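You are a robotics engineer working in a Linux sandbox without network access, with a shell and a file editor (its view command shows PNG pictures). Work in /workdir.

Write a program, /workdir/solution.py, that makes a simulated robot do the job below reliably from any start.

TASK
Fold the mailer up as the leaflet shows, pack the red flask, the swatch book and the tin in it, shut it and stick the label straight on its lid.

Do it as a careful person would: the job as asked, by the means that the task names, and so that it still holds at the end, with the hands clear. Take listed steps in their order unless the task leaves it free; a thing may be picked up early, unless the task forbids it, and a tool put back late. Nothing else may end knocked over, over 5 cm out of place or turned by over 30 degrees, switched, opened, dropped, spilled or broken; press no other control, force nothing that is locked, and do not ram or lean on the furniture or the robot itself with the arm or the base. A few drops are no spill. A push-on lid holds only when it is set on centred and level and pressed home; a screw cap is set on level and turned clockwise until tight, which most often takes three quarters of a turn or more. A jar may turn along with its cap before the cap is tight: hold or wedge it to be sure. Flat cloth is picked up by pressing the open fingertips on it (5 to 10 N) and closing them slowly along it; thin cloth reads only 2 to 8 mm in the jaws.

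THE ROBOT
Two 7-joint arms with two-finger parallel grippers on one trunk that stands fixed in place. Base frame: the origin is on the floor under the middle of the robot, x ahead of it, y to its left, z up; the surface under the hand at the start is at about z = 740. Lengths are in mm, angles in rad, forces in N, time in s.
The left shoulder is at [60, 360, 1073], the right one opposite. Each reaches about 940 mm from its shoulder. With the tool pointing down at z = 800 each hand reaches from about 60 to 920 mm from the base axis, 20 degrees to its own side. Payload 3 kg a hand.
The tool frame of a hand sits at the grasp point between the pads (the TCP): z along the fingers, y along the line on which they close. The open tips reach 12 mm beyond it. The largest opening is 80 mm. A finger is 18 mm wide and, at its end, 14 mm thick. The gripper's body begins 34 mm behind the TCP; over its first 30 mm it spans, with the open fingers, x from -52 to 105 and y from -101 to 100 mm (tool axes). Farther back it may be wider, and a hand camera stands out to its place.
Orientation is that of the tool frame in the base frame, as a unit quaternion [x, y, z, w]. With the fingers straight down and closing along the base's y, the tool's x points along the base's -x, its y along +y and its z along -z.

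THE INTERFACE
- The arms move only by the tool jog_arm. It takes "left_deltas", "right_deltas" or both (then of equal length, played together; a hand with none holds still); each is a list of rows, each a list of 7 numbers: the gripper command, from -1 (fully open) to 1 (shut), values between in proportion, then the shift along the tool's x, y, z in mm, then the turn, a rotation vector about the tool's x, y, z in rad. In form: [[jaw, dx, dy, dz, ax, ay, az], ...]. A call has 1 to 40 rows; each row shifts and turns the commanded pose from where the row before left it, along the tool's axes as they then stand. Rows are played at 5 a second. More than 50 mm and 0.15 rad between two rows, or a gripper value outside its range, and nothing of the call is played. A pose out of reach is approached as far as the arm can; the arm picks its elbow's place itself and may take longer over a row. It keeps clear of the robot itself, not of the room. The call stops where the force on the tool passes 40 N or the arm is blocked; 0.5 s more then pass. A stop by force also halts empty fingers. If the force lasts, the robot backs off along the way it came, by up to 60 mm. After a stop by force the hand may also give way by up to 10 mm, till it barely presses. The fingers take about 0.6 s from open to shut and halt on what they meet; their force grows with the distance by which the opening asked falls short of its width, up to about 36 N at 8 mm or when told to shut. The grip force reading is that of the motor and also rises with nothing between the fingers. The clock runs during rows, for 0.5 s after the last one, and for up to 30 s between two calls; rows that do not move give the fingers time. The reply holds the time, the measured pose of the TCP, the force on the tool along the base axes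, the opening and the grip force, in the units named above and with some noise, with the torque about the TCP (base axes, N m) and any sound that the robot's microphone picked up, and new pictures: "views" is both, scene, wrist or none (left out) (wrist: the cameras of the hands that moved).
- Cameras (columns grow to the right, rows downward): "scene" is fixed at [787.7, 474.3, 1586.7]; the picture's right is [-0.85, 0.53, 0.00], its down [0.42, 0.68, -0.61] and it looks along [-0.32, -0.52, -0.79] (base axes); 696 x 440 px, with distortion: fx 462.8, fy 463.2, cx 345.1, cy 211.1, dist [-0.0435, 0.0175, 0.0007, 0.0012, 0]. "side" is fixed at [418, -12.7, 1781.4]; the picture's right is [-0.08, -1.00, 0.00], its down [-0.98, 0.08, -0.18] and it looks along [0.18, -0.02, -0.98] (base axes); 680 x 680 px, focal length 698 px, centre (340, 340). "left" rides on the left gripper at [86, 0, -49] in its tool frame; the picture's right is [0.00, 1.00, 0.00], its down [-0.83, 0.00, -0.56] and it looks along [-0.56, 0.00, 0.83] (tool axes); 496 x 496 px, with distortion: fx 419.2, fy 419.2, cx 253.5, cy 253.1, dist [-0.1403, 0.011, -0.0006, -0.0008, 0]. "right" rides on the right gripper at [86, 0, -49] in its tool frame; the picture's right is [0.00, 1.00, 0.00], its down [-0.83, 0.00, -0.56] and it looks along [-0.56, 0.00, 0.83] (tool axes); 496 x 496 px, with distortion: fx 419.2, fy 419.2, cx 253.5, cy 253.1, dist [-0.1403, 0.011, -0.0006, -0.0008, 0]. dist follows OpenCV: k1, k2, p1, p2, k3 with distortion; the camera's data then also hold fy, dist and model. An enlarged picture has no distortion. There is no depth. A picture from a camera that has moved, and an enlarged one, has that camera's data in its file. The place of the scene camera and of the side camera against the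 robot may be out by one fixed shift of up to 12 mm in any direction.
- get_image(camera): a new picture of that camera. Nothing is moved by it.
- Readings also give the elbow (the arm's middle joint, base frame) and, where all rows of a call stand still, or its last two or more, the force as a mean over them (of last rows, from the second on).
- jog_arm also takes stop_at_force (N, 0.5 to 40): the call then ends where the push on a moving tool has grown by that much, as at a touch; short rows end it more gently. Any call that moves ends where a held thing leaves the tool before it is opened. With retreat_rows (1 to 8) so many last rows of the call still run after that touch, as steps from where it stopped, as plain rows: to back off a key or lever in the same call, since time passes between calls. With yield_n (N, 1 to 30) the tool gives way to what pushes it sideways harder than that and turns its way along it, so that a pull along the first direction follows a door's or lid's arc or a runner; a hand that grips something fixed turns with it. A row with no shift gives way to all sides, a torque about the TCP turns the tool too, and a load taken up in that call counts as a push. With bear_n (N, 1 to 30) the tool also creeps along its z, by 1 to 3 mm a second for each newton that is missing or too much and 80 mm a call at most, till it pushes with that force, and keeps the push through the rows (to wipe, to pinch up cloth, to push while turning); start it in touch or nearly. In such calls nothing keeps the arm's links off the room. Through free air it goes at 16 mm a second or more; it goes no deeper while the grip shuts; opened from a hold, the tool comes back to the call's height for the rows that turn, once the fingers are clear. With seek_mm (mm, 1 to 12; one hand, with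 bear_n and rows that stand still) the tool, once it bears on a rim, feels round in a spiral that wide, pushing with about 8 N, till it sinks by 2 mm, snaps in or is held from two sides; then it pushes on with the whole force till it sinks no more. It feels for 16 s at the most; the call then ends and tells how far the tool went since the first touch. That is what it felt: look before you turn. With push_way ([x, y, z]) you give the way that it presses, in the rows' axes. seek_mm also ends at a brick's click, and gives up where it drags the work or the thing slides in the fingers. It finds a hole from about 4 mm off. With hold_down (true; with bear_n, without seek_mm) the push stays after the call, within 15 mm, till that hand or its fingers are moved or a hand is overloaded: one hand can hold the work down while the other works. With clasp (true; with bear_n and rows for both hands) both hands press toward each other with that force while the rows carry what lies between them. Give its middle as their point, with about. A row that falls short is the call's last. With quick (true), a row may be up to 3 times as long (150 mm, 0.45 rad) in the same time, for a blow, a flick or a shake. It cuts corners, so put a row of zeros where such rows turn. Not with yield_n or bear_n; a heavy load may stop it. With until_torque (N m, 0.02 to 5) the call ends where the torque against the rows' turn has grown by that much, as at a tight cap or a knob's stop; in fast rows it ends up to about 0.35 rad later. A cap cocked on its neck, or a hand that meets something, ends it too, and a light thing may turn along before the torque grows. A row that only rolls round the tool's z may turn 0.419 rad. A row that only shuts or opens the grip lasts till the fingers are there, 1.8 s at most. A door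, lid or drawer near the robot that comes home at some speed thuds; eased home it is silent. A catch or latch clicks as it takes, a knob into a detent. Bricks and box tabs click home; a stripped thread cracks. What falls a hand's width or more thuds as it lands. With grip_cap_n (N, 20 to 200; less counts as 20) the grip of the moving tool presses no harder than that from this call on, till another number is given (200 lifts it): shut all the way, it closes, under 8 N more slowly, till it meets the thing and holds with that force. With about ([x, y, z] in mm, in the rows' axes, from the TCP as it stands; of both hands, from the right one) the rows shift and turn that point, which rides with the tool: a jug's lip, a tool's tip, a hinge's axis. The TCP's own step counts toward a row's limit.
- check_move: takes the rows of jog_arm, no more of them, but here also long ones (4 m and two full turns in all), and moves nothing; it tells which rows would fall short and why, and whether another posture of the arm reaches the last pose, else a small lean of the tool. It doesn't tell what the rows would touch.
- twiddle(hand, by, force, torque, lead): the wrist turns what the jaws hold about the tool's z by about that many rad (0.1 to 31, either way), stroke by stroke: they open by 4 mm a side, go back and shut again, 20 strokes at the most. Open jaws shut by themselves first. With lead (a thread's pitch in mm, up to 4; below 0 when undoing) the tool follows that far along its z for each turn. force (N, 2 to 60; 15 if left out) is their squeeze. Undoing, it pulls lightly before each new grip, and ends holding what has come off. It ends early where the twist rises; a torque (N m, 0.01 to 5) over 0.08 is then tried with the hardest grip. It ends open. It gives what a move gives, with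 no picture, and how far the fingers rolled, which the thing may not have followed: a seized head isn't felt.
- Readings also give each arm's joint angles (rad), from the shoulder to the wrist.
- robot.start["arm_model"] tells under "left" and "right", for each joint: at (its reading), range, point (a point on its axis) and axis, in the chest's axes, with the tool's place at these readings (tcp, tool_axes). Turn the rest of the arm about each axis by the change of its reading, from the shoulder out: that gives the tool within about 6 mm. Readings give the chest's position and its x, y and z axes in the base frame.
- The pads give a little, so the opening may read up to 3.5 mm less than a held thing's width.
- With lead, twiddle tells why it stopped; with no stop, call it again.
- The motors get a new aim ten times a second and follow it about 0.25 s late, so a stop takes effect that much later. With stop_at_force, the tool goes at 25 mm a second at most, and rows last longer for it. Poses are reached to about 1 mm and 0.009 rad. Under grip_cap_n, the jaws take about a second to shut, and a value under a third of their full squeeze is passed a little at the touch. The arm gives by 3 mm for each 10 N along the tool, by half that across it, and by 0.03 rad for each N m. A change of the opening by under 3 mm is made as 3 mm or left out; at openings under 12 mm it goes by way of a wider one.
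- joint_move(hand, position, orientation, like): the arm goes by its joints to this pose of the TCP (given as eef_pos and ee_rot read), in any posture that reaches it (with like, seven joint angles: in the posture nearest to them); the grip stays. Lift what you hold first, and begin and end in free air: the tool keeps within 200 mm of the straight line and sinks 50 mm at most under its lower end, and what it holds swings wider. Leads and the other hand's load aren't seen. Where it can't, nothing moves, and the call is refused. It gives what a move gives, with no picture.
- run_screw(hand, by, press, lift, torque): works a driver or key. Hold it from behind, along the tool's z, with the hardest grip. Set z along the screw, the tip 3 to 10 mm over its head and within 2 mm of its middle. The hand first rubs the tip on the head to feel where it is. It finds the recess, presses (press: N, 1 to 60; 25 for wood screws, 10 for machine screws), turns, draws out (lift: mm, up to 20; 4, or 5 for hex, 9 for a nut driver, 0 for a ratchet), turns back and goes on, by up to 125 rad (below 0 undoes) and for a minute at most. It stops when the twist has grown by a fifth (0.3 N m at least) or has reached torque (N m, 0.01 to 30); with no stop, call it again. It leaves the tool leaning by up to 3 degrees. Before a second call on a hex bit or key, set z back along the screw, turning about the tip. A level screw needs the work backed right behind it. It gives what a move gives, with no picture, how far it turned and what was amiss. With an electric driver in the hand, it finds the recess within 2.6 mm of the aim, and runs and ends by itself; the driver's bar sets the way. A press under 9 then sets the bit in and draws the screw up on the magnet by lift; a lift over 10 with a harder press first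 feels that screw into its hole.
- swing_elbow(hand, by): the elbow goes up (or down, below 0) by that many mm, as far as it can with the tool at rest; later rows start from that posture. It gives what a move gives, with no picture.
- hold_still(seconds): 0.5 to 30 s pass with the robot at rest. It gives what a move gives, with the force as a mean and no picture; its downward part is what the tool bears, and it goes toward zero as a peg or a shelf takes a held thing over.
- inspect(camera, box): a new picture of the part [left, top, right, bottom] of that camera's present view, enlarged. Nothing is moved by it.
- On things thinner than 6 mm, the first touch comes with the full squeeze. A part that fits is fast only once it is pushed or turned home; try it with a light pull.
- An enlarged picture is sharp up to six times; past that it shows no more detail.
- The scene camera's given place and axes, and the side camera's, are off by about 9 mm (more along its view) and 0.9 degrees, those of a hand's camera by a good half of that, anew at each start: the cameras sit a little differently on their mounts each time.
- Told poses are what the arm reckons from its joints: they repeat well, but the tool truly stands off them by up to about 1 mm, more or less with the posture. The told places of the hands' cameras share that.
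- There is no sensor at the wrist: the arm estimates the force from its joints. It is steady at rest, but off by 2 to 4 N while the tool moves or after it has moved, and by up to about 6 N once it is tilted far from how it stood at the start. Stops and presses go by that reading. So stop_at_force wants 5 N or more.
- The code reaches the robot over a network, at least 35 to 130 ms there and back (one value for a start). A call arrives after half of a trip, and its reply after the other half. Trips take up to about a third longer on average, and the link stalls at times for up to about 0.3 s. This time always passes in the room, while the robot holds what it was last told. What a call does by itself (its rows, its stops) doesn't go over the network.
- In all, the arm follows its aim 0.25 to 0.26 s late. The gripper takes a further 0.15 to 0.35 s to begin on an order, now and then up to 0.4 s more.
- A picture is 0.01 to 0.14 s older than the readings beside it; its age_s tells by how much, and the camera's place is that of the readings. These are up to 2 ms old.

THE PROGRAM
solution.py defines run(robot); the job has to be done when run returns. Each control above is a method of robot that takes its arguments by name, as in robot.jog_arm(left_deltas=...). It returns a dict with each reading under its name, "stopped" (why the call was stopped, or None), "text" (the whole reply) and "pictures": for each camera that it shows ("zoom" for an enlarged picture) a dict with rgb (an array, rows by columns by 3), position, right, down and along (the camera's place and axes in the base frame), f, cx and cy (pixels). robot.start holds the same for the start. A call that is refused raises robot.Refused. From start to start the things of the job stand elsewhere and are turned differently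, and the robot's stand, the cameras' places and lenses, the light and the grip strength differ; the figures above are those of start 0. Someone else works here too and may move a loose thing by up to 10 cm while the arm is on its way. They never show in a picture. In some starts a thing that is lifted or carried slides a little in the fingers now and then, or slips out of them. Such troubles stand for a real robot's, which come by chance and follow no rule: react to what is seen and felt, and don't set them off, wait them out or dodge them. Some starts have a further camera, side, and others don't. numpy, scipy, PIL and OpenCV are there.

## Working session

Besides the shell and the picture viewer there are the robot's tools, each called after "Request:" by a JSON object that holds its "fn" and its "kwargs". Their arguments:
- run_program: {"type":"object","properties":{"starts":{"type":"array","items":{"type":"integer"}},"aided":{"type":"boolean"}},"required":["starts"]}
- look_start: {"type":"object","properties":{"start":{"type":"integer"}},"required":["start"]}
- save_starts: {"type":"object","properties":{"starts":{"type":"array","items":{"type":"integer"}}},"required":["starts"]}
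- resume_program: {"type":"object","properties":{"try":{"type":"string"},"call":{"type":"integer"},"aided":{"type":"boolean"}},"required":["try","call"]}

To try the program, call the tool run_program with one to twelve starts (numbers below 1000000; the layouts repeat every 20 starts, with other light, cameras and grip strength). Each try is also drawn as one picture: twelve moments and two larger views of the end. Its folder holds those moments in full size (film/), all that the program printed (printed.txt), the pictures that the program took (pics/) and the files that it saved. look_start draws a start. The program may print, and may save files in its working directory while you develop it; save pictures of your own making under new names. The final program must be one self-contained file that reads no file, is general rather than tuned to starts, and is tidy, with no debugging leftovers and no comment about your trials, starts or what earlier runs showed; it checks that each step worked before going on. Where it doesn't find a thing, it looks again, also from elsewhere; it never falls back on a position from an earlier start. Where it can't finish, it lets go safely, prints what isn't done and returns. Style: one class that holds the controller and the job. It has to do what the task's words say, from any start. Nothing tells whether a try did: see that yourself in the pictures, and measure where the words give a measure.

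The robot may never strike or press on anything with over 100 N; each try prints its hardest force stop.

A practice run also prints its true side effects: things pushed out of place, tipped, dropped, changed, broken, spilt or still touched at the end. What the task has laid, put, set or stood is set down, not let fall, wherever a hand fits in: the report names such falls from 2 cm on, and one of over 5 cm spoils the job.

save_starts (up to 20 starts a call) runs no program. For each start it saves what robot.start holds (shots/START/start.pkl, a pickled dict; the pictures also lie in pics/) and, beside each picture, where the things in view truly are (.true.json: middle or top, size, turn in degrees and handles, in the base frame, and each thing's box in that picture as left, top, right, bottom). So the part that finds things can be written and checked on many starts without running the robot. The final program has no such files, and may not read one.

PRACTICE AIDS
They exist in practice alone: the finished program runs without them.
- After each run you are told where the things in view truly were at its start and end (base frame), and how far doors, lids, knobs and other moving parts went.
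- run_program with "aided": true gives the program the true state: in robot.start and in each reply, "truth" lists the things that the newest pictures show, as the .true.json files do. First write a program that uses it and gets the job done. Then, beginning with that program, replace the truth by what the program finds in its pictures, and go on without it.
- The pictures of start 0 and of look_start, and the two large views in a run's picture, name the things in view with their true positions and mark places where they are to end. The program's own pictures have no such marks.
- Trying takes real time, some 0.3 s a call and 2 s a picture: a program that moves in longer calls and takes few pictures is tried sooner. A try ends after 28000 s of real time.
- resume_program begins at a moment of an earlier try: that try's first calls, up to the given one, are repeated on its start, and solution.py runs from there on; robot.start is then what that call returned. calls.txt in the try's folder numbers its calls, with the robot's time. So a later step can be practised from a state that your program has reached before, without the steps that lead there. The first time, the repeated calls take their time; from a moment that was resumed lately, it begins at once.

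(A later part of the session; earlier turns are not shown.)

View /workdir/tmp/a.png

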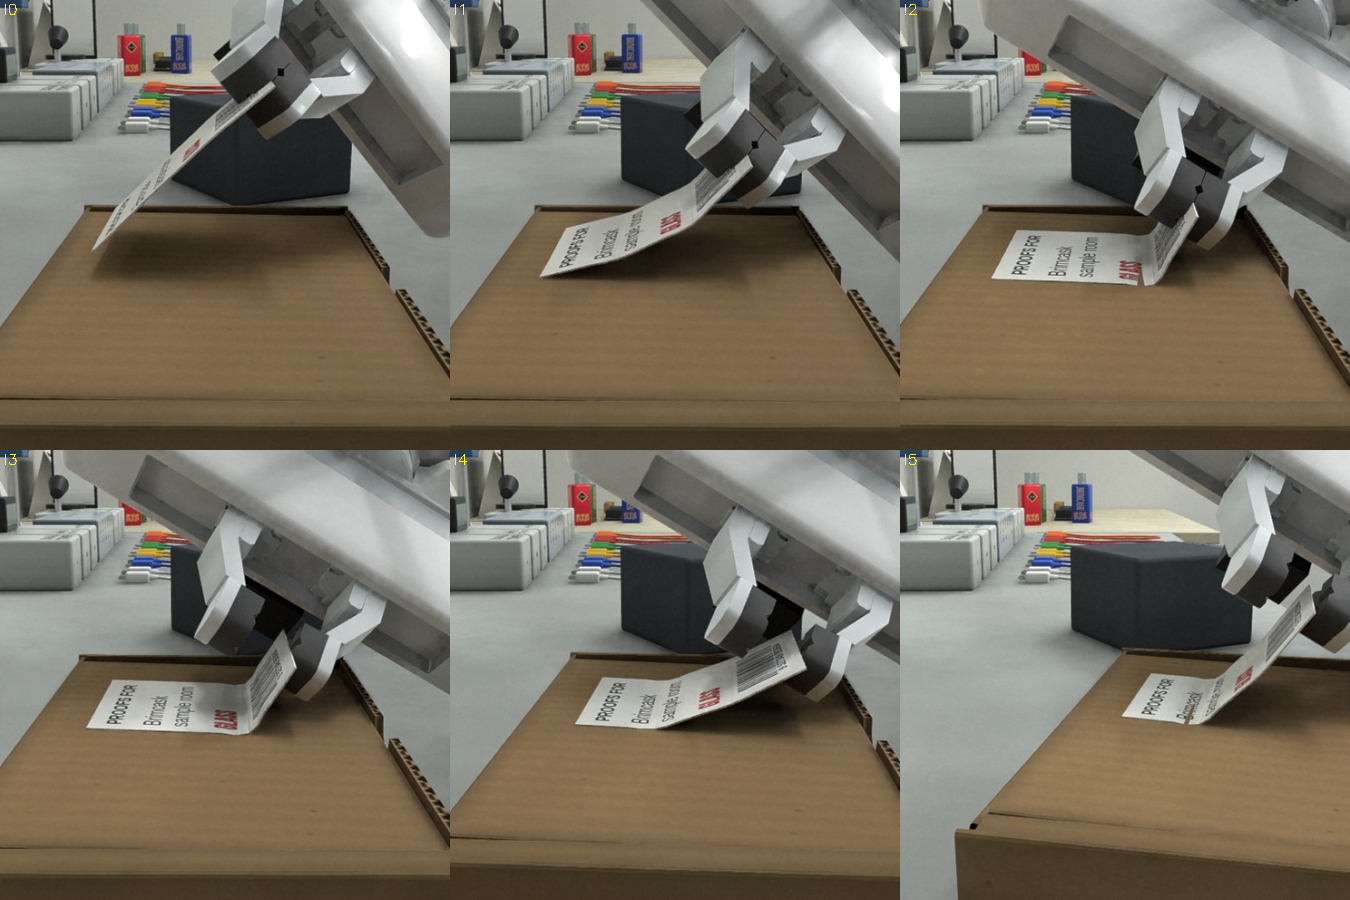

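```bash
cd /workdir; ls; cat dev/lib.py
```

```text
dev
pics
runs
shots
solution.py
start0
tmp
import numpy as np, cv2, pickle, json, time
from scipy.spatial.transform import Rotation as Rot
np.set_printoptions(precision=1,suppress=True,linewidth=200)
A=lambda *v: np.array(v,float)
def unit(v):
    v=np.asarray(v,float); return v/np.linalg.norm(v)
def rot(axis,deg): return Rot.from_rotvec(unit(axis)*np.radians(deg)).as_matrix()
def T(p,R=np.eye(3)):
    M=np.eye(4); M[:3,:3]=R; M[:3,3]=p; return M
def axes(z,y):
    z=unit(z); y=np.asarray(y,float); y=unit(y-z*(y@z)); return np.column_stack([np.cross(y,z),y,z])
def axes_x(z,x):
    z=unit(z); x=np.asarray(x,float); x=unit(x-z*(x@z)); return np.column_stack([x,np.cross(z,x),z])
S=lambda a:np.sin(np.radians(a)); C=lambda a:np.cos(np.radians(a))
DOWN=axes([0,0,-1],[0,1,0])
LOG=open('log.txt','a')
def log(*a):
    print(*a,file=LOG,flush=True)
def jawcmd(mm): return float(np.clip(1-mm/40,-1,1))
class Abort(Exception): pass
def cam(x,y,lean=0,side=0):
    'tool down, camera toward (x,y); lean>0 raises the camera side; side rolls about tool x'
    return axes_x([0,0,-1],[x,y,0])@rot([0,1,0],lean)@rot([1,0,0],side)
def exp(f):
    def run(robot):
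        b=Bot(robot)
        try: f(b)
        except Abort:
            b.pic('scene','zz_scene')
    return run
def line(a,b,mm):
    n=max(1,int(np.ceil(np.linalg.norm(a[:3,3]-b[:3,3])/mm))); rv=Rot.from_matrix(a[:3,:3].T@b[:3,:3]).as_rotvec()
    return [T(a[:3,3]+(b[:3,3]-a[:3,3])*i/n,a[:3,:3]@Rot.from_rotvec(rv*i/n).as_matrix()) for i in range(1,n+1)]
class Bot:
    strict=True; carry=False; verbose=False; F=np.eye(4)
    def __init__(s,robot):
        s.r=robot; s.last=dict(robot.start); s.n=0
        s.cmd={h:s.pose(h) for h in('left','right')}
        s.jaw={h:(1.0 if s.last[h+'_finger_force']>10 else jawcmd(s.last[h+'_opening'])) for h in('left','right')}
        s.truth=robot.start.get('truth',[]); s.known={t['name']:t for t in s.truth}
    def pose(s,h): return T(s.last[h+'_eef_pos'],Rot.from_quat(s.last[h+'_ee_rot']).as_matrix())
    def call(s,name,**k):
        r=getattr(s.r,name)(**k); s.n+=1
        s.last.update(r)
        for l in r.get('text','').split('\n'):
            if any(w in l for w in('sound','click','thud','heard')): log('  ~',l[:150])
        if r.get('stopped'): log(f'  !! call {s.n}',r['stopped'][:200]); s.last['stopped']=None
        if r.get('truth'):
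            s.truth=r['truth']; s.known.update({t['name']:t for t in s.truth})
        if s.verbose: s.rep('.'+name)
        return r
    def angles(s):
        return ' '.join(''.join(w[0] for w in t['name'].split()[1:])+'=%.0f'%t['now'] for t in sorted(s.truth,key=lambda t:t['name']) if 'now' in t and abs(t['now'])>=1)
    def rep(s,tag,hands=('left','right')):
        L=s.last
        m=[t for t in s.truth if t['name']=='mailer']
        log(f"[{s.n}] t={L['t']:.0f} {tag}",*[f"{h[0]}:{(np.linalg.inv(s.F)@s.pose(h))[:3,3]} F{np.array(L[h+'_contact_force'])@s.F[:3,:3]} o{L[h+'_opening']:.0f}" for h in hands],L.get('stopped') or '',L.get('sound') or '','|',s.angles(),(m[0]['centre'],m[0]['yaw'],m[0]['tilt']) if m else '')
    def go(s,left=None,right=None,jl=None,jr=None,mm=40,rad=0.14,wait=0,views='none',**k):
        "left/right: pose or list of poses (or (pose,jaw mm))"
        paths={h:(p if isinstance(p,list) else [p]) for h,p in(('left',left),('right',right)) if p is not None}
        for h,j in(('left',jl),('right',jr)):
            if j is not None:
                s.jaw[h]=jawcmd(j); paths.setdefault(h,[s.cmd[h]])
        n=max(len(p) for p in paths.values())
        rows={h:[] for h in paths}; cur={h:s.cmd[h] for h in paths}
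        for i in range(n):
            tg={};m=1
            for h,p in paths.items():
                w=p[min(i,len(p)-1)]; j=s.jaw[h]
                if isinstance(w,tuple): w,j=w[0],jawcmd(w[1])
                d=w[:3,3]-cur[h][:3,3]; rv=Rot.from_matrix(cur[h][:3,:3].T@w[:3,:3]).as_rotvec()
                tg[h]=(w,j,d,rv); m=max(m,int(np.ceil(np.linalg.norm(d)/mm-1e-6)),int(np.ceil(np.linalg.norm(rv)/rad-1e-6)))
            for h,(w,j,d,rv) in tg.items():
                R=cur[h][:3,:3]; j0=s.jaw[h]
                for q in range(m):
                    rows[h].append([float(j0+(j-j0)*(q+1)/m),*map(float,R.T@d/m),*map(float,rv/m)]); R=R@Rot.from_rotvec(rv/m).as_matrix()
                cur[h]=w; s.jaw[h]=j
        for h in rows: rows[h]+=[[s.jaw[h],0,0,0,0,0,0]]*wait
        N=len(next(iter(rows.values())))
        for i in range(0,N,40):
            r=s.call('jog_arm',**{h+'_deltas':v[i:i+40] for h,v in rows.items()},views=views if i+40>=N else 'none',**k)
            if r['stopped']: break
        for h in rows:
            e=np.linalg.norm(s.pose(h)[:3,3]-cur[h][:3,3])
            if e>10 and not r['stopped'] and 'bear_n' not in k: log('  ?? off',h,round(e,1),[l for l in r['text'].split('\n') if not l.startswith(('left_','right_','chest','t:'))])
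            s.cmd[h]=s.pose(h) if (e>10 or r['stopped'] or 'bear_n' in k or 'yield_n' in k) else cur[h]
            if r['stopped'] and 'left the tool' in r['stopped'] and s.carry: raise Abort()
            if r['stopped'] and 'left the tool' in r['stopped']: return s.go(**{g:(cur[g],(1-s.jaw[g])*40) for g in rows},mm=3,rad=.06,wait=wait)
            if s.strict and (e>10 and 'bear_n' not in k or r['stopped']) and 'stop_at_force' not in k: s.rep('ABORT'); raise Abort()
        return r
    def hold(s,h,n=12):
        s.one(h,s.cmd[h],wait=5,bear_n=min(n,6))
        return s.one(h,s.cmd[h],wait=3,bear_n=n,hold_down=True)
    def one(s,h,path=None,jaw=None,**k): return s.go(**{h:path,'j'+h[0]:jaw},**k)
    def pic(s,cam,name=None):
        r=s.call('get_image',camera=cam); p=r['pictures'][cam]
        if name: s.save(p,name)
        return p
    def save(s,p,name):
        cv2.imwrite(name+'.png',p['rgb'][:,:,::-1]); pickle.dump(p,open(name+'.pkl','wb'))
    def zoom(s,cam,pt,half_mm,name=None):
        c=s.r.start['pictures'].get(cam) if cam in('side','scene') and cam in s.r.start.get('pictures',{}) else s.pic(cam)
        (u,v),=project(c,[pt]); d=(np.array(pt)-c['position'])@c['along']; w=half_mm*c['f']/d
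        H,W=c['rgb'].shape[:2]
        box=[int(max(0,u-w)),int(max(0,v-w)),int(min(W,u+w)),int(min(H,v+w))]
        p=s.call('inspect',camera=cam,box=box)['pictures']['zoom']
        if name: s.save(p,name)
        return p
    def boxframe(s):
        m=s.known['mailer']; s.F=T([m['centre'][0],m['centre'][1],740],rot([0,0,1],m['yaw'])); return s.F
    def B(s,p,R): return s.F@T(p,R)
def project(c,P):
    P=np.asarray(P,float)-c['position']; z=P@c['along']; x=P@c['right']/z; y=P@c['down']/z
    if c.get('dist') is not None:
        k1,k2,p1,p2,k3=c['dist']; r2=x*x+y*y; g=1+r2*(k1+r2*(k2+r2*k3))
        x,y=x*g+2*p1*x*y+p2*(r2+2*x*x),y*g+p1*(r2+2*y*y)+2*p2*x*y
    return np.stack([c['cx']+c['f']*x,c['cy']+c.get('fy',c['f'])*y],-1)
def rectify(c,F,x0,x1,y0,y1,z,s=2):
    X,Y=np.meshgrid(np.arange(x0,x1,1/s),np.arange(y1,y0,-1/s))
    P=np.stack([X,Y,X*0+z],-1)@F[:3,:3].T+F[:3,3]; uv=project(c,P).astype('float32')
    return cv2.remap(c['rgb'],uv[...,0],uv[...,1],cv2.INTER_CUBIC)
def lookpose(target,direction,dist,right):
    "tool pose whose camera looks at target along direction"
    a=unit(direction); r=np.asarray(right,float); r=unit(r-a*(r@a)); d=np.cross(a,r)
    C=np.column_stack([r,d,a]); Ct=np.column_stack([[0,1,0],unit([-.8265,0,-.563]),unit([-.563,0,.8265])])
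    R=C@Ct.T
    return T(np.asarray(target)-a*dist-R@A(86,0,-49),R)
```

```bash
cd /workdir; cat dev/job.py; cat solution.py; cat dev/L
```

```text
import sys,os; sys.path.insert(0,'/workdir/dev')
from lib import *
VAR=int(os.getcwd().split('start')[-1])//20 if 'start' in os.getcwd() else 0
def chain(ang,s,L=(55,109.5,48),p=(56.5,1.5)):
    p=A(*p); a=0
    for l,d in zip(L,ang):
        a+=d; u=A(C(a),S(a))
        if s<=l+1e-6: return p+u*s,a
        p=p+u*l; s-=l
    return p,a
def interp(K,n):
    K=np.array(K,float); return [K[i]+(K[i+1]-K[i])*j/n[i] for i in range(len(K)-1) for j in range(1,n[i]+1)]
OTHER={'left':'right','right':'left'}
class Job(Bot):
    def front(b):
        B=b.B; RL=cam(1,0); RR=cam(0,1,-30); x=28; yh=46
        L=lambda y,z:B((x,y-54,z),RL)
        P=lambda a,r:L(-56.5-r*C(a),12.7+r*S(a))
        b.go(right=B((x,yh,70),RR),left=L(-118,70),jl=80,jr=80)
        b.go(right=B((x,yh,23),RR),left=L(-118,18),mm=15)
        b.go(right=B((x,yh,10.3),RR),left=P(0,59),mm=2,wait=2); b.rep('hold')
        b.go(left=P(0,53.5),mm=1.5,wait=1)
        b.go(left=[P(a,53.5) for a in np.arange(2.5,53,2.5)],wait=5); b.rep('50',['left'])
        b.go(left=[P(a,53.5) for a in range(48,24,-4)]+[P(20,57),P(16,62)],wait=1); b.rep('off',['left'])
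        b.go(left=[L(-114,12.7+8),L(-108,12.7+8)]+[P(a,np.interp(a,[12,45,90],[51,46,41])) for a in range(15,91,5)],wait=2); b.rep('90',['left'])
        b.go(left=[P(a,41) for a in range(95,141,5)],wait=2); b.rep('140')
        b.call('hold_still',seconds=8)
        b.go(left=[P(a,41) for a in range(130,79,-10)]+[L(-100,54),L(-110,90)],wait=2); b.rep('off',['left'])
        b.go(right=B((x,yh,40),RR),mm=10)
    def back(b,peak=155,dwell=12):
        B=b.B; F=b.F; R1=cam(1,0); RH=cam(0,-1,-24); yh=-36
        def edge(ang,pre,sag):
            p,a=chain(ang,212.5); return B((0,p[0]+1.5*S(a)+14-pre,p[1]-0.8-sag+12),R1)
        def corner(y,h,lean=20):
            R=cam(0,1,-lean); return B(A(0,y,h)-R@A(-7,0,12),R)
        def polar(r,a,u=18): return corner(56.5+r*C(a)-u*S(20),1.5+r*S(a)-u*C(20))
        def P3(a): return corner(56.5+45*C(a)+1.5*S(a),1.5+45*S(a)-1.5*C(a),np.interp(a,[90,160],[28,24]))
        b.go(right=[B((28,100,90),cam(0,1)),B((0,290,70),R1)],left=B((0,-110,110),cam(1,-1)),jr=0)
        b.go(left=[B((0,-25,100),RH),B((0,-15,50),RH),B((0,-15,30),RH)])
        b.go(left=B((0,yh,23),RH),right=B((0,290,18),R1),mm=10)
        b.go(left=B((0,yh,9.5),RH),right=[B((0,288,12.7),R1)],mm=2,wait=2); b.rep('hold')
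        b.go(right=edge((0,0,0),1.2,0),mm=1.5,wait=1)
        P1=[edge(k[:3],k[3],k[4]) for k in interp([(0,0,0,1.2,0),(4,4,1.4,1.5,0),(7,8,3,2,0),(7,38,5,1.5,0),(3,16,2,1.5,0)],[6,3,8,4])]
        b.go(right=P1[:17],wait=2); b.rep(f'P1',['right'])
        b.go(right=P1[17:]+[B((0,295,55),R1)],wait=2); b.rep(f'P1 off',['right'])
        P15=[polar(222,6),polar(214,6)]+[polar(np.interp(a,[6,25,60,90,105],[210,209,206,200,198]),a) for a in (8,10,13,16,20,25,30,36,42,48,54,60,66,72,78,84,90,96,102)]
        b.go(right=[B((0,300,45),cam(0,1,-20))]+P15,wait=2); b.rep(f'P15',['right'])
        b.go(right=[polar(198,a) for a in range(96,40,-8)]+[corner(240,110),corner(240,30,28)]); b.rep(f'P15 off',['right'])
        b.go(right=[corner(y,h,28) for y,h in((190,12),(136,10),(115,27),(88,41),(68,46))],mm=15); b.rep('P2',['right'])
        b.go(right=[P3(a) for a in np.linspace(85,peak,18)],wait=2); b.rep('P3')
        b.call('hold_still',seconds=dwell); b.pic('scene','a2'); b.rep('dwell')
        b.go(right=[P3(x) for x in range(140,79,-10)]+[corner(150,46,28),corner(220,60,28)],wait=3); b.rep('off')
        b.go(left=B((0,yh,30),RH),mm=10)
        b.go(left=[B((0,-15,32),RH),B((0,-20,70),RH),B((0,-60,120),RH)],right=corner(260,200,0)); b.rep('clear')
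    def tuckpose(b,bw,l,tf=0,s=24,x=0):
        p,a=chain((bw,l,tf),164.5+s); return b.B((x,p[0],p[1]),rot([1,0,0],a-90)@cam(1,0))
    def relid(b,peak=25):
        P=b.tuckpose
        b.go(right=[T((0,0,60))@P(83,-5,0,80),P(83,-12,0,70)],jr=60); b.go(right=P(83,-12),mm=20); b.go(jr=0,wait=5); b.rep('grip')
        b.go(right=[P(*k) for k in interp([(83,-12,0),(103,0,8)],[6])],wait=2); b.rep('taut')
        b.go(right=[P(*k) for k in interp([(103,0,8),(84,peak,4)],[6])],wait=2); b.rep('bent')
        b.call('hold_still',seconds=5); b.rep('dwell')
        b.go(right=[P(*k) for k in interp([(84,peak,4),(86,8,0)],[4])],wait=1)
        b.go(jr=60,wait=4); b.rep('open')
        b.go(right=P(88,3,0,100)); b.rep('up')
    def grip_front(b,sg,lean=12):
        "sg=+1: the left hand holds at -X so that the right hand can work at +X"
        h='left' if sg>0 else 'right'; R=cam(-sg,0,-lean)
        b.one(h,[b.B((-sg*85,-59,120),R)],jaw=40)
        b.one(h,[b.B((-sg*60,-59,33),R)],mm=15)
        b.one(h,b.B((-sg*60,-56.5,33),R),jaw=0,wait=5); b.rep('grip')
    def sync(b,h): b.cmd[h]=b.pose(h)
    def letgo(b,h,sg):
        b.one(h,jaw=40,wait=3); b.one(h,T((0,0,15))@b.cmd[h],wait=1); b.sync(h)
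        b.one(h,T((0,0,70))@b.cmd[h])
    def fin(b,sg,c,w=80,fwd=0,out=0):
        "pose of the working hand (camera to the front) with the middle of its inner fingertip at c"
        R=rot([0,1,0],sg*out)@cam(0,-1,-fwd)
        return b.B(A(sg*c[0],c[1],c[2])-R@A(0,sg*(w/2+7),12),R)
    def earpose(b,sg,t,a,gap=0,r=None,z=29,wall=90):
        r=r or np.interp(a,[0,40,70],[42,42,37])
        fwd=30*(t>0); out=np.interp(a,[10,70],[12,0])*(t>0)
        u=A(C(a),-t*S(a),0); n=A(S(a),t*C(a),0)
        ext=9*abs(C(a))+12*S(a)+fwd/3*max(0,C(a))
        c=A(90.5,t*(56.5+42*C(wall)),z)+r*u+(1.5+ext+gap)*n
        return b.fin(sg,c,80,fwd,out)
    def ear(b,sg,t,wall,peak=140,dwell=8):
        h='right' if sg>0 else 'left'; E=lambda a,**k:b.earpose(sg,t,a,wall=wall,**k)
        up=T((0,0,50)); r0=66 if t>0 else 42
        b.one(h,[up@E(0,gap=6,r=r0),E(0,gap=6,r=r0)],jaw=80,mm=30)
        b.one(h,[E(0,gap=6)]+[E(a) for a in np.linspace(0,peak,21)],mm=10,wait=2); b.rep(f'ear{t} peak')
        b.call('hold_still',seconds=dwell)
        b.one(h,[E(a) for a in np.linspace(peak,65,7)]+[E(65,gap=12),up@E(65,gap=12)],wait=1); b.rep(f'ear{t} off',[h])
    def grip(b,sg,lean=18,x=55,z=36,tilt=2.5):
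        h='left' if sg>0 else 'right'; R=rot([1,0,0],tilt)@cam(-sg,0,-lean); y=-57.7
        b.one(h,[b.B((-sg*95,y,130),R)],jaw=30)
        b.one(h,[b.B((-sg*x,y,z),R)],mm=15)
        b.one(h,jaw=0,wait=5); b.rep('grip')
    def roll(b,sg,deg=62):
        h='left' if sg>0 else 'right'; H=b.B((sg*93,0,1.5),np.eye(3)); p0=b.cmd[h]
        P=lambda a:T((0,0,min(2.5,a/2)))@H@T((0,0,0),rot([0,1,0],sg*a))@np.linalg.inv(H)@p0
        b.one(h,[P(a) for a in np.linspace(0,deg,16)[1:]],wait=15); b.rep('rolled over'); b.pic('scene','a0')
        b.one(h,[P(a) for a in np.linspace(deg,4,15)]+[P(2),P(1),P(0)],wait=2); b.rep('back')
    def side(b,sg,y=0):
        h='right' if sg>0 else 'left'; w=56
        CH=((55,7,53),(93.2,1.5))
        def edge(al,pre,t):
            p,a=chain((al,0,0),115,*CH); c=p+1.5*A(S(a),-C(a))+(7+3-pre)*A(C(t),-S(t))-18*A(S(t),C(t))
            return b.fin(sg,(c[0],y,c[1]),0,0,t)
        def face(al,t1,t2,r,w,t,k=7):
            p,a=chain((al,t1,t2),62+r,*CH); c=p+1.5*A(S(a),-C(a))+k*A(C(t),-S(t))
            return b.fin(sg,(c[0],y,c[1]),w,0,t),w
        def G(x,z,w,t):
            "outer pad corner at (x,z)"
            c=A(x,z)-(w+7)*A(C(t),-S(t)); return b.fin(sg,(c[0],y,c[1]),w,0,t),w
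        b.one(h,[b.fin(sg,(235,y,130),0),edge(22,-14,15)],jaw=0,mm=25)
        b.one(h,[edge(*k) for k in interp([(22,-14,15),(24,2,18),(40,3,22),(70,3,22)],[4,5,7])],wait=1); b.rep('e2',[h])
        b.one(h,[face(*k) for k in interp([(70,3,3,35,0,22),(90,8,6,35,20,22),(90,25,8,35,w,22)],[5,6])],mm=8,wait=2); b.rep('up',[h])
        b.one(h,[face(*k) for k in interp([(90,25,8,35,w,22),(90,58,8,38,w,22)],[6])],mm=8,wait=2); b.rep('t66',[h])
        for k in [(102,46,w,22),(98,36,48,20),(96,34,42,8),(96.5,31,34,-4),(97,27,28,-8),(96.5,24,22,-5),(95.5,22,16,-1),(94.5,21,11,3),(94,21,8,4)]:
            b.one(h,[G(*k)],mm=3,rad=.06,wait=1)
        b.rep('rolled',[h])
    def latch(b,sg,y=0):
        h='right' if sg>0 else 'left'; P=lambda z:b.B((sg*89.2,y,z),cam(0,-1))
        b.one(h,P(30),jaw=7.5,wait=5); b.rep('7.5',[h])
        for d in (8,4,3,3,1):
            r=b.call('jog_arm',**{h+'_deltas':[[b.jaw[h],0,0,q,0,0,0] for q in [d/5]*5+[0,0]]}); b.rep('press',[h])
            if r['stopped'] or 'click' in r['text']: break
        b.call('jog_arm',**{h+'_deltas':[[b.jaw[h],0,0,-4,0,0,0]]*3}); b.sync(h)
        b.one(h,jaw=30,wait=4); b.one(h,P(110)); b.rep('latched?',[h])
    def flat(b,sg,c,tilt=82,at=(-9.3,0,2)):
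        "hand lying level, coming from side sg, camera up"
        R=axes_x([-sg*S(tilt),0,-C(tilt)],[-sg*C(tilt),0,S(tilt)])
        return b.B(A(sg*c[0],c[1],c[2])-R@A(*at),R)
    def square(b,sg):
        h='right' if sg>0 else 'left'; F=lambda z,x=95:b.flat(sg,(x,0,z))
        b.one(h,[b.flat(sg,(150,-20,140),40),F(110,150)],jaw=80); b.one(h,F(70,130),wait=1); b.sync(h); b.one(h,[F(66),F(60)],mm=10,wait=1); b.rep('over')
        for z,w in [(58,80),(56.5,74),(55,68),(53.5,62),(52,56),(50,50),(48,47)]:
            b.one(h,[(F(z),w)],wait=2); b.rep(f'{z} {w}',[h])
    def LF(b,a=77): return b.B((0,57.3,56.5),rot([1,0,0],a-90))
    def tuckgrip(b,sg,th=0,up=0,x=5,lean=8):
        return b.LF()@T((0,0,109.5),rot([1,0,0],th))@T((-sg*x,0,25+up),cam(-sg,0,-lean))
    def hold_tuck(b,sg):
        h='left' if sg>0 else 'right'
        b.one(h,[T((0,0,30))@b.tuckgrip(sg,0,50,x=110),b.tuckgrip(sg,0,55)],jaw=70); b.one(h,b.tuckgrip(sg),mm=20); b.one(h,jaw=0,wait=5); b.rep('tuck held')
    def wingpose(b,sg,th,w=40,gap=0,r=36,t=75,s=68):
        R=axes_x([-sg*S(t),0,-C(t)],[-sg*C(t),0,S(t)])
        c=A(82.5,0)+r*A(C(th),-S(th))+(1.5+7*abs(C(th))+gap)*A(S(th),C(th))
        return b.LF()@T(A(sg*c[0],c[1]+7+w/2,s)-R@A(9,0,12),R),w
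    def wing(b,sg,peak=157):
        h='right' if sg>0 else 'left'; W=lambda *a,**k:b.wingpose(sg,*a,**k)
        b.one(h,[W(0,gap=15,r=110,t=45,s=110),W(0,gap=15,r=70),W(0,gap=15)],jaw=40); b.rep('at wing',[h])
        b.one(h,[W(a) for a in np.linspace(0,130,21)],mm=10,wait=1); b.rep('130')
        y=-(b.LF()[:3,1]@(W(peak,0)[0][:3,3]-b.LF()[:3,3])); w=y+2
        b.one(h,[W(a,v) for a,v in zip(np.linspace(130,peak,8),np.linspace(40,w,8))],wait=3); b.rep(f'peak w={w:.1f}')
        b.call('hold_still',seconds=8); b.pic('scene','a%d'%sg); b.rep('dwell')
    def wingoff(b,sg,peak=157):
        h='right' if sg>0 else 'left'; W=lambda *a,**k:b.wingpose(sg,*a,**k)
        b.one(h,[W(peak,28)]+[W(a) for a in np.linspace(140,80,7)]+[W(80,gap=50)],wait=1); b.rep('off')
        b.one(h,[W(0,gap=15,r=140,t=45,s=150)])
    def untuck(b,sg,th=0):
        h='left' if sg>0 else 'right'
        b.one(h,jaw=50,wait=4); b.one(h,[b.tuckgrip(sg,th,55),T((0,0,30))@b.tuckgrip(sg,th,55,x=130)])
    def bend_tuck(b,sg,peak=72):
        h='left' if sg>0 else 'right'
        b.one(h,[b.tuckgrip(sg,a) for a in np.linspace(0,peak,16)],wait=10); b.rep('tuck bent'); b.pic('scene','b0')
        b.one(h,[b.tuckgrip(sg,a) for a in np.linspace(peak,34,6)],wait=1); b.rep('tuck rest')
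    def pick(b,name,over,off):
        m=b.known[name]; h='left'; a=m['yaw']+90; u=A(C(a),S(a),0)
        if u[0]>0: u=-u
        if name=='tin': u=A(-1,0,0)
        p=A(*m['centre'][:2],740+m['size'][2]-over+12)+off*u; P=T(p,cam(*u[:2]))
        b.one(h,[T((0,0,100))@P,T((0,0,30))@P],jaw=min(80,m['size'][0]+26)); b.one(h,P,mm=10,wait=1); b.one(h,jaw=0,wait=5); b.rep('got '+name,[h])
        b.one(h,T((0,0,20))@P,mm=10); b.one(h,T((0,0,80))@P)
        return b.last[h+'_opening']
    def pack(b):
        h='left'; P=lambda x,z,y=-12:b.B((x,y,z),cam(0,-1))
        for name,x,over,off,z in (('red flask',-31,12,12,26.5),('swatch book',37,11,12,26.5),('tin',3,11,0,34)):
            for i in range(3):
                try:
                    b.carry=True; w=b.pick(name,over,off)
                    b.one(h,[P(-200,100,-50),P(x,100,-50),P(x,100),P(x,50)]); b.one(h,P(x,z),mm=6,wait=1); b.rep('down',[h]); break
                except Abort: b.carry=False; b.one(h,T((0,0,120))@b.pose(h),jaw=60); b.pic('scene'); b.pic('left','lost')
            b.carry=False
            b.one(h,jaw=w+6,wait=4)
            if x==37:
                b.one(h,[(P(x-(v-w-6)/2,z),v) for v in np.linspace(w+6,64,8)],wait=3); b.rep('pushed',[h]); b.one(h,P(x-13,50),mm=10)
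                b.one(h,[P(-1,50,-8)],jaw=0,wait=3); b.one(h,P(-1,z,-8),mm=6); b.one(h,[(P(-1+v/8,z,-8),v) for v in np.linspace(0,32,8)],wait=3); b.rep('spread',[h]); x=3
            b.one(h,[P(x,50),P(x,100),P(x,110,-50),P(-200,130,-50)]); b.pic('scene','p%d'%x)
            log([(n,(np.linalg.inv(b.F)@A(*b.known[n]['centre'],1))[:3],b.known[n]['yaw']) for n in('red flask','swatch book','tin')])
    def crease_tuck(b,peak=122):
        def F(th,r=37,gap=0,l=-13,w=60):
            p,a=chain((90,l,th),164.5+r); m=A(S(a),-C(a)); c=p+(1.5+gap+7*abs(m[0]))*m
            return b.B((-5,c[0]+7+w/2,c[1]+12),cam(1,0))
        b.go(jr=60,wait=4); b.go(right=[b.tuckgrip(-1,34,50),T((0,0,45))@F(34,gap=12),F(34,gap=12)])
        b.go(right=[F(a) for a in np.linspace(34,peak,16)],mm=10,wait=2); b.rep('creased'); b.call('hold_still',seconds=8)
        b.go(right=[F(a) for a in np.linspace(peak,60,7)]+[T((0,0,50))@F(60,gap=10)]); b.rep('crease off')
    def shut(b):
        H=lambda x,z:b.flat(-1,(x,0,z),at=(-9,0,12))
        def P(y,z,w): return b.B((0,y-w/2,z+12),cam(1,0)),w
        def lid(l,s): 
            p,a=chain((90,l),55+s,(55,109.5)); return p+1.5*A(S(a),-C(a))
        def push(l,s,w,gap=0): y,z=lid(l,s); return P(y+gap,z,w)
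        def both(l,th,w=57):
            s=np.linspace(20,105,341); r=[]
            for q in s:
                y,z=lid(l,q); p,a=chain((90,l,th),164.5+1e-3); r.append((A(y-w,z)-p)@A(S(a),-C(a))-1.5)
            return push(l,s[np.abs(r).argmin()],w)
        b.go(left=[b.B((-200,-60,170),cam(0,-1)),b.flat(-1,(200,-20,140),40),H(130,90),H(91,68)],jl=60); b.go(left=H(91,52),mm=1.5,wait=2); b.rep('held')
        b.go(right=[T((0,0,70))@push(-13,99,80,12)[0],push(-13,99,80,12)],jr=80)
        b.go(right=[push(l,np.interp(l,[0,48],[99,95]),80) for l in np.linspace(-13,48,16)]+[push(48,95,57)],mm=12,wait=3); b.rep('48',['right'])
        K=[(50,66),(56,88),(60,104),(63,108),(71,105)]
        for k0,k1,n in zip(K,K[1:],(5,5,3,5)):
            b.go(right=[both(*k) for k in interp([k0,k1],[n])],mm=5,wait=1); b.rep(str(k1),['right'])
        b.pic('scene','s0')
        b.go(right=[push(l,s,57) for l,s in interp([(71,52),(78,62),(86,62),(91.5,62)],[5,4,5])],mm=5,wait=2); b.rep('home')
        b.call('hold_still',seconds=5); b.go(right=T((0,0,60))@b.cmd['right'],wait=5); b.rep('off')
        b.go(left=[H(91,70),H(150,100)]); b.call('hold_still',seconds=30); b.pic('scene','s1'); b.rep('end')
    def lab(b,F,y,z,phi,psi,w):
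        "F: label frame (x across, y along, z up); (y,z): where the label's end lies on the lower pad"
        R=rot([1,0,0],-phi)@rot([0,0,1],psi)@axes_x([0,1,0],[-1,0,0]); n=A(0,S(phi),C(phi)); t=A(0,C(phi),-S(phi))
        return F@T(A(0,y,z)+n*w/2+t*(15-12*C(psi)-9*S(abs(psi))),R),w
def job(f):
    def run(robot):
        b=Job(robot)
        try: f(b)
        except Abort: b.pic('scene','zz_scene')
    return run
import sys,os; sys.path.insert(0,'/workdir/dev')
from job import *
@job
def run(b):
    b.F=T((549,66,740),rot([0,0,1],-93)); b.jaw['right']=1; z=A(0,0,1)
    F=b.B((22,-38,58.3),np.eye(3)); P=lambda y,z,phi,w=0:b.lab(F,y,z-2,phi,50,w); c=b.B((22,0,70),np.eye(3))[:3,3]
    b.go(left=[T((0,0,100))@b.cmd["left"],b.B((-150,0,300),cam(0,-1)),lookpose(c,-z*0.25+b.F[:3,0],260,(1,0,0))])
    b.go(right=[T((0,0,30))@b.cmd['right'],P(21,110,40),P(21,62,40)]); b.zoom('left',c,75,'l0')
    b.go(right=[P(21,52,40),P(16,45,42),P(12,38,46)],mm=2,wait=1); b.zoom('left',c,75,'l1')
    b.go(right=[P(10.5,31,52),P(11,25,58),P(12.5,22,60)],mm=2,wait=3); b.zoom('left',c,75,'l2'); b.rep('laid',['right']); log(b.known['label'])
    b.go(right=[P(12.5,22,60,w) for w in np.linspace(0,16,5)],wait=3); b.zoom('left',c,75,'l3')
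    b.go(right=[P(-8,22,60,16)],mm=2,wait=3); b.zoom('left',c,75,'l4'); b.rep('out',['right']); log(b.known['label'])
    b.go(right=[P(-30,40,60,16)],mm=4,wait=3); b.zoom('left',c,75,'l5'); log(b.known['label'])
    for i in range(6): cv2.imwrite(f'l{i}.png',cv2.imread(f'l{i}.png')[::-1,::-1])
#!/bin/bash
d=$(ls -d /workdir/runs/* | tail -1); echo $d; cat $d/log.txt | cut -c1-${1:-400}; grep -A30 Traceback $d/printed.txt | tail -8
```

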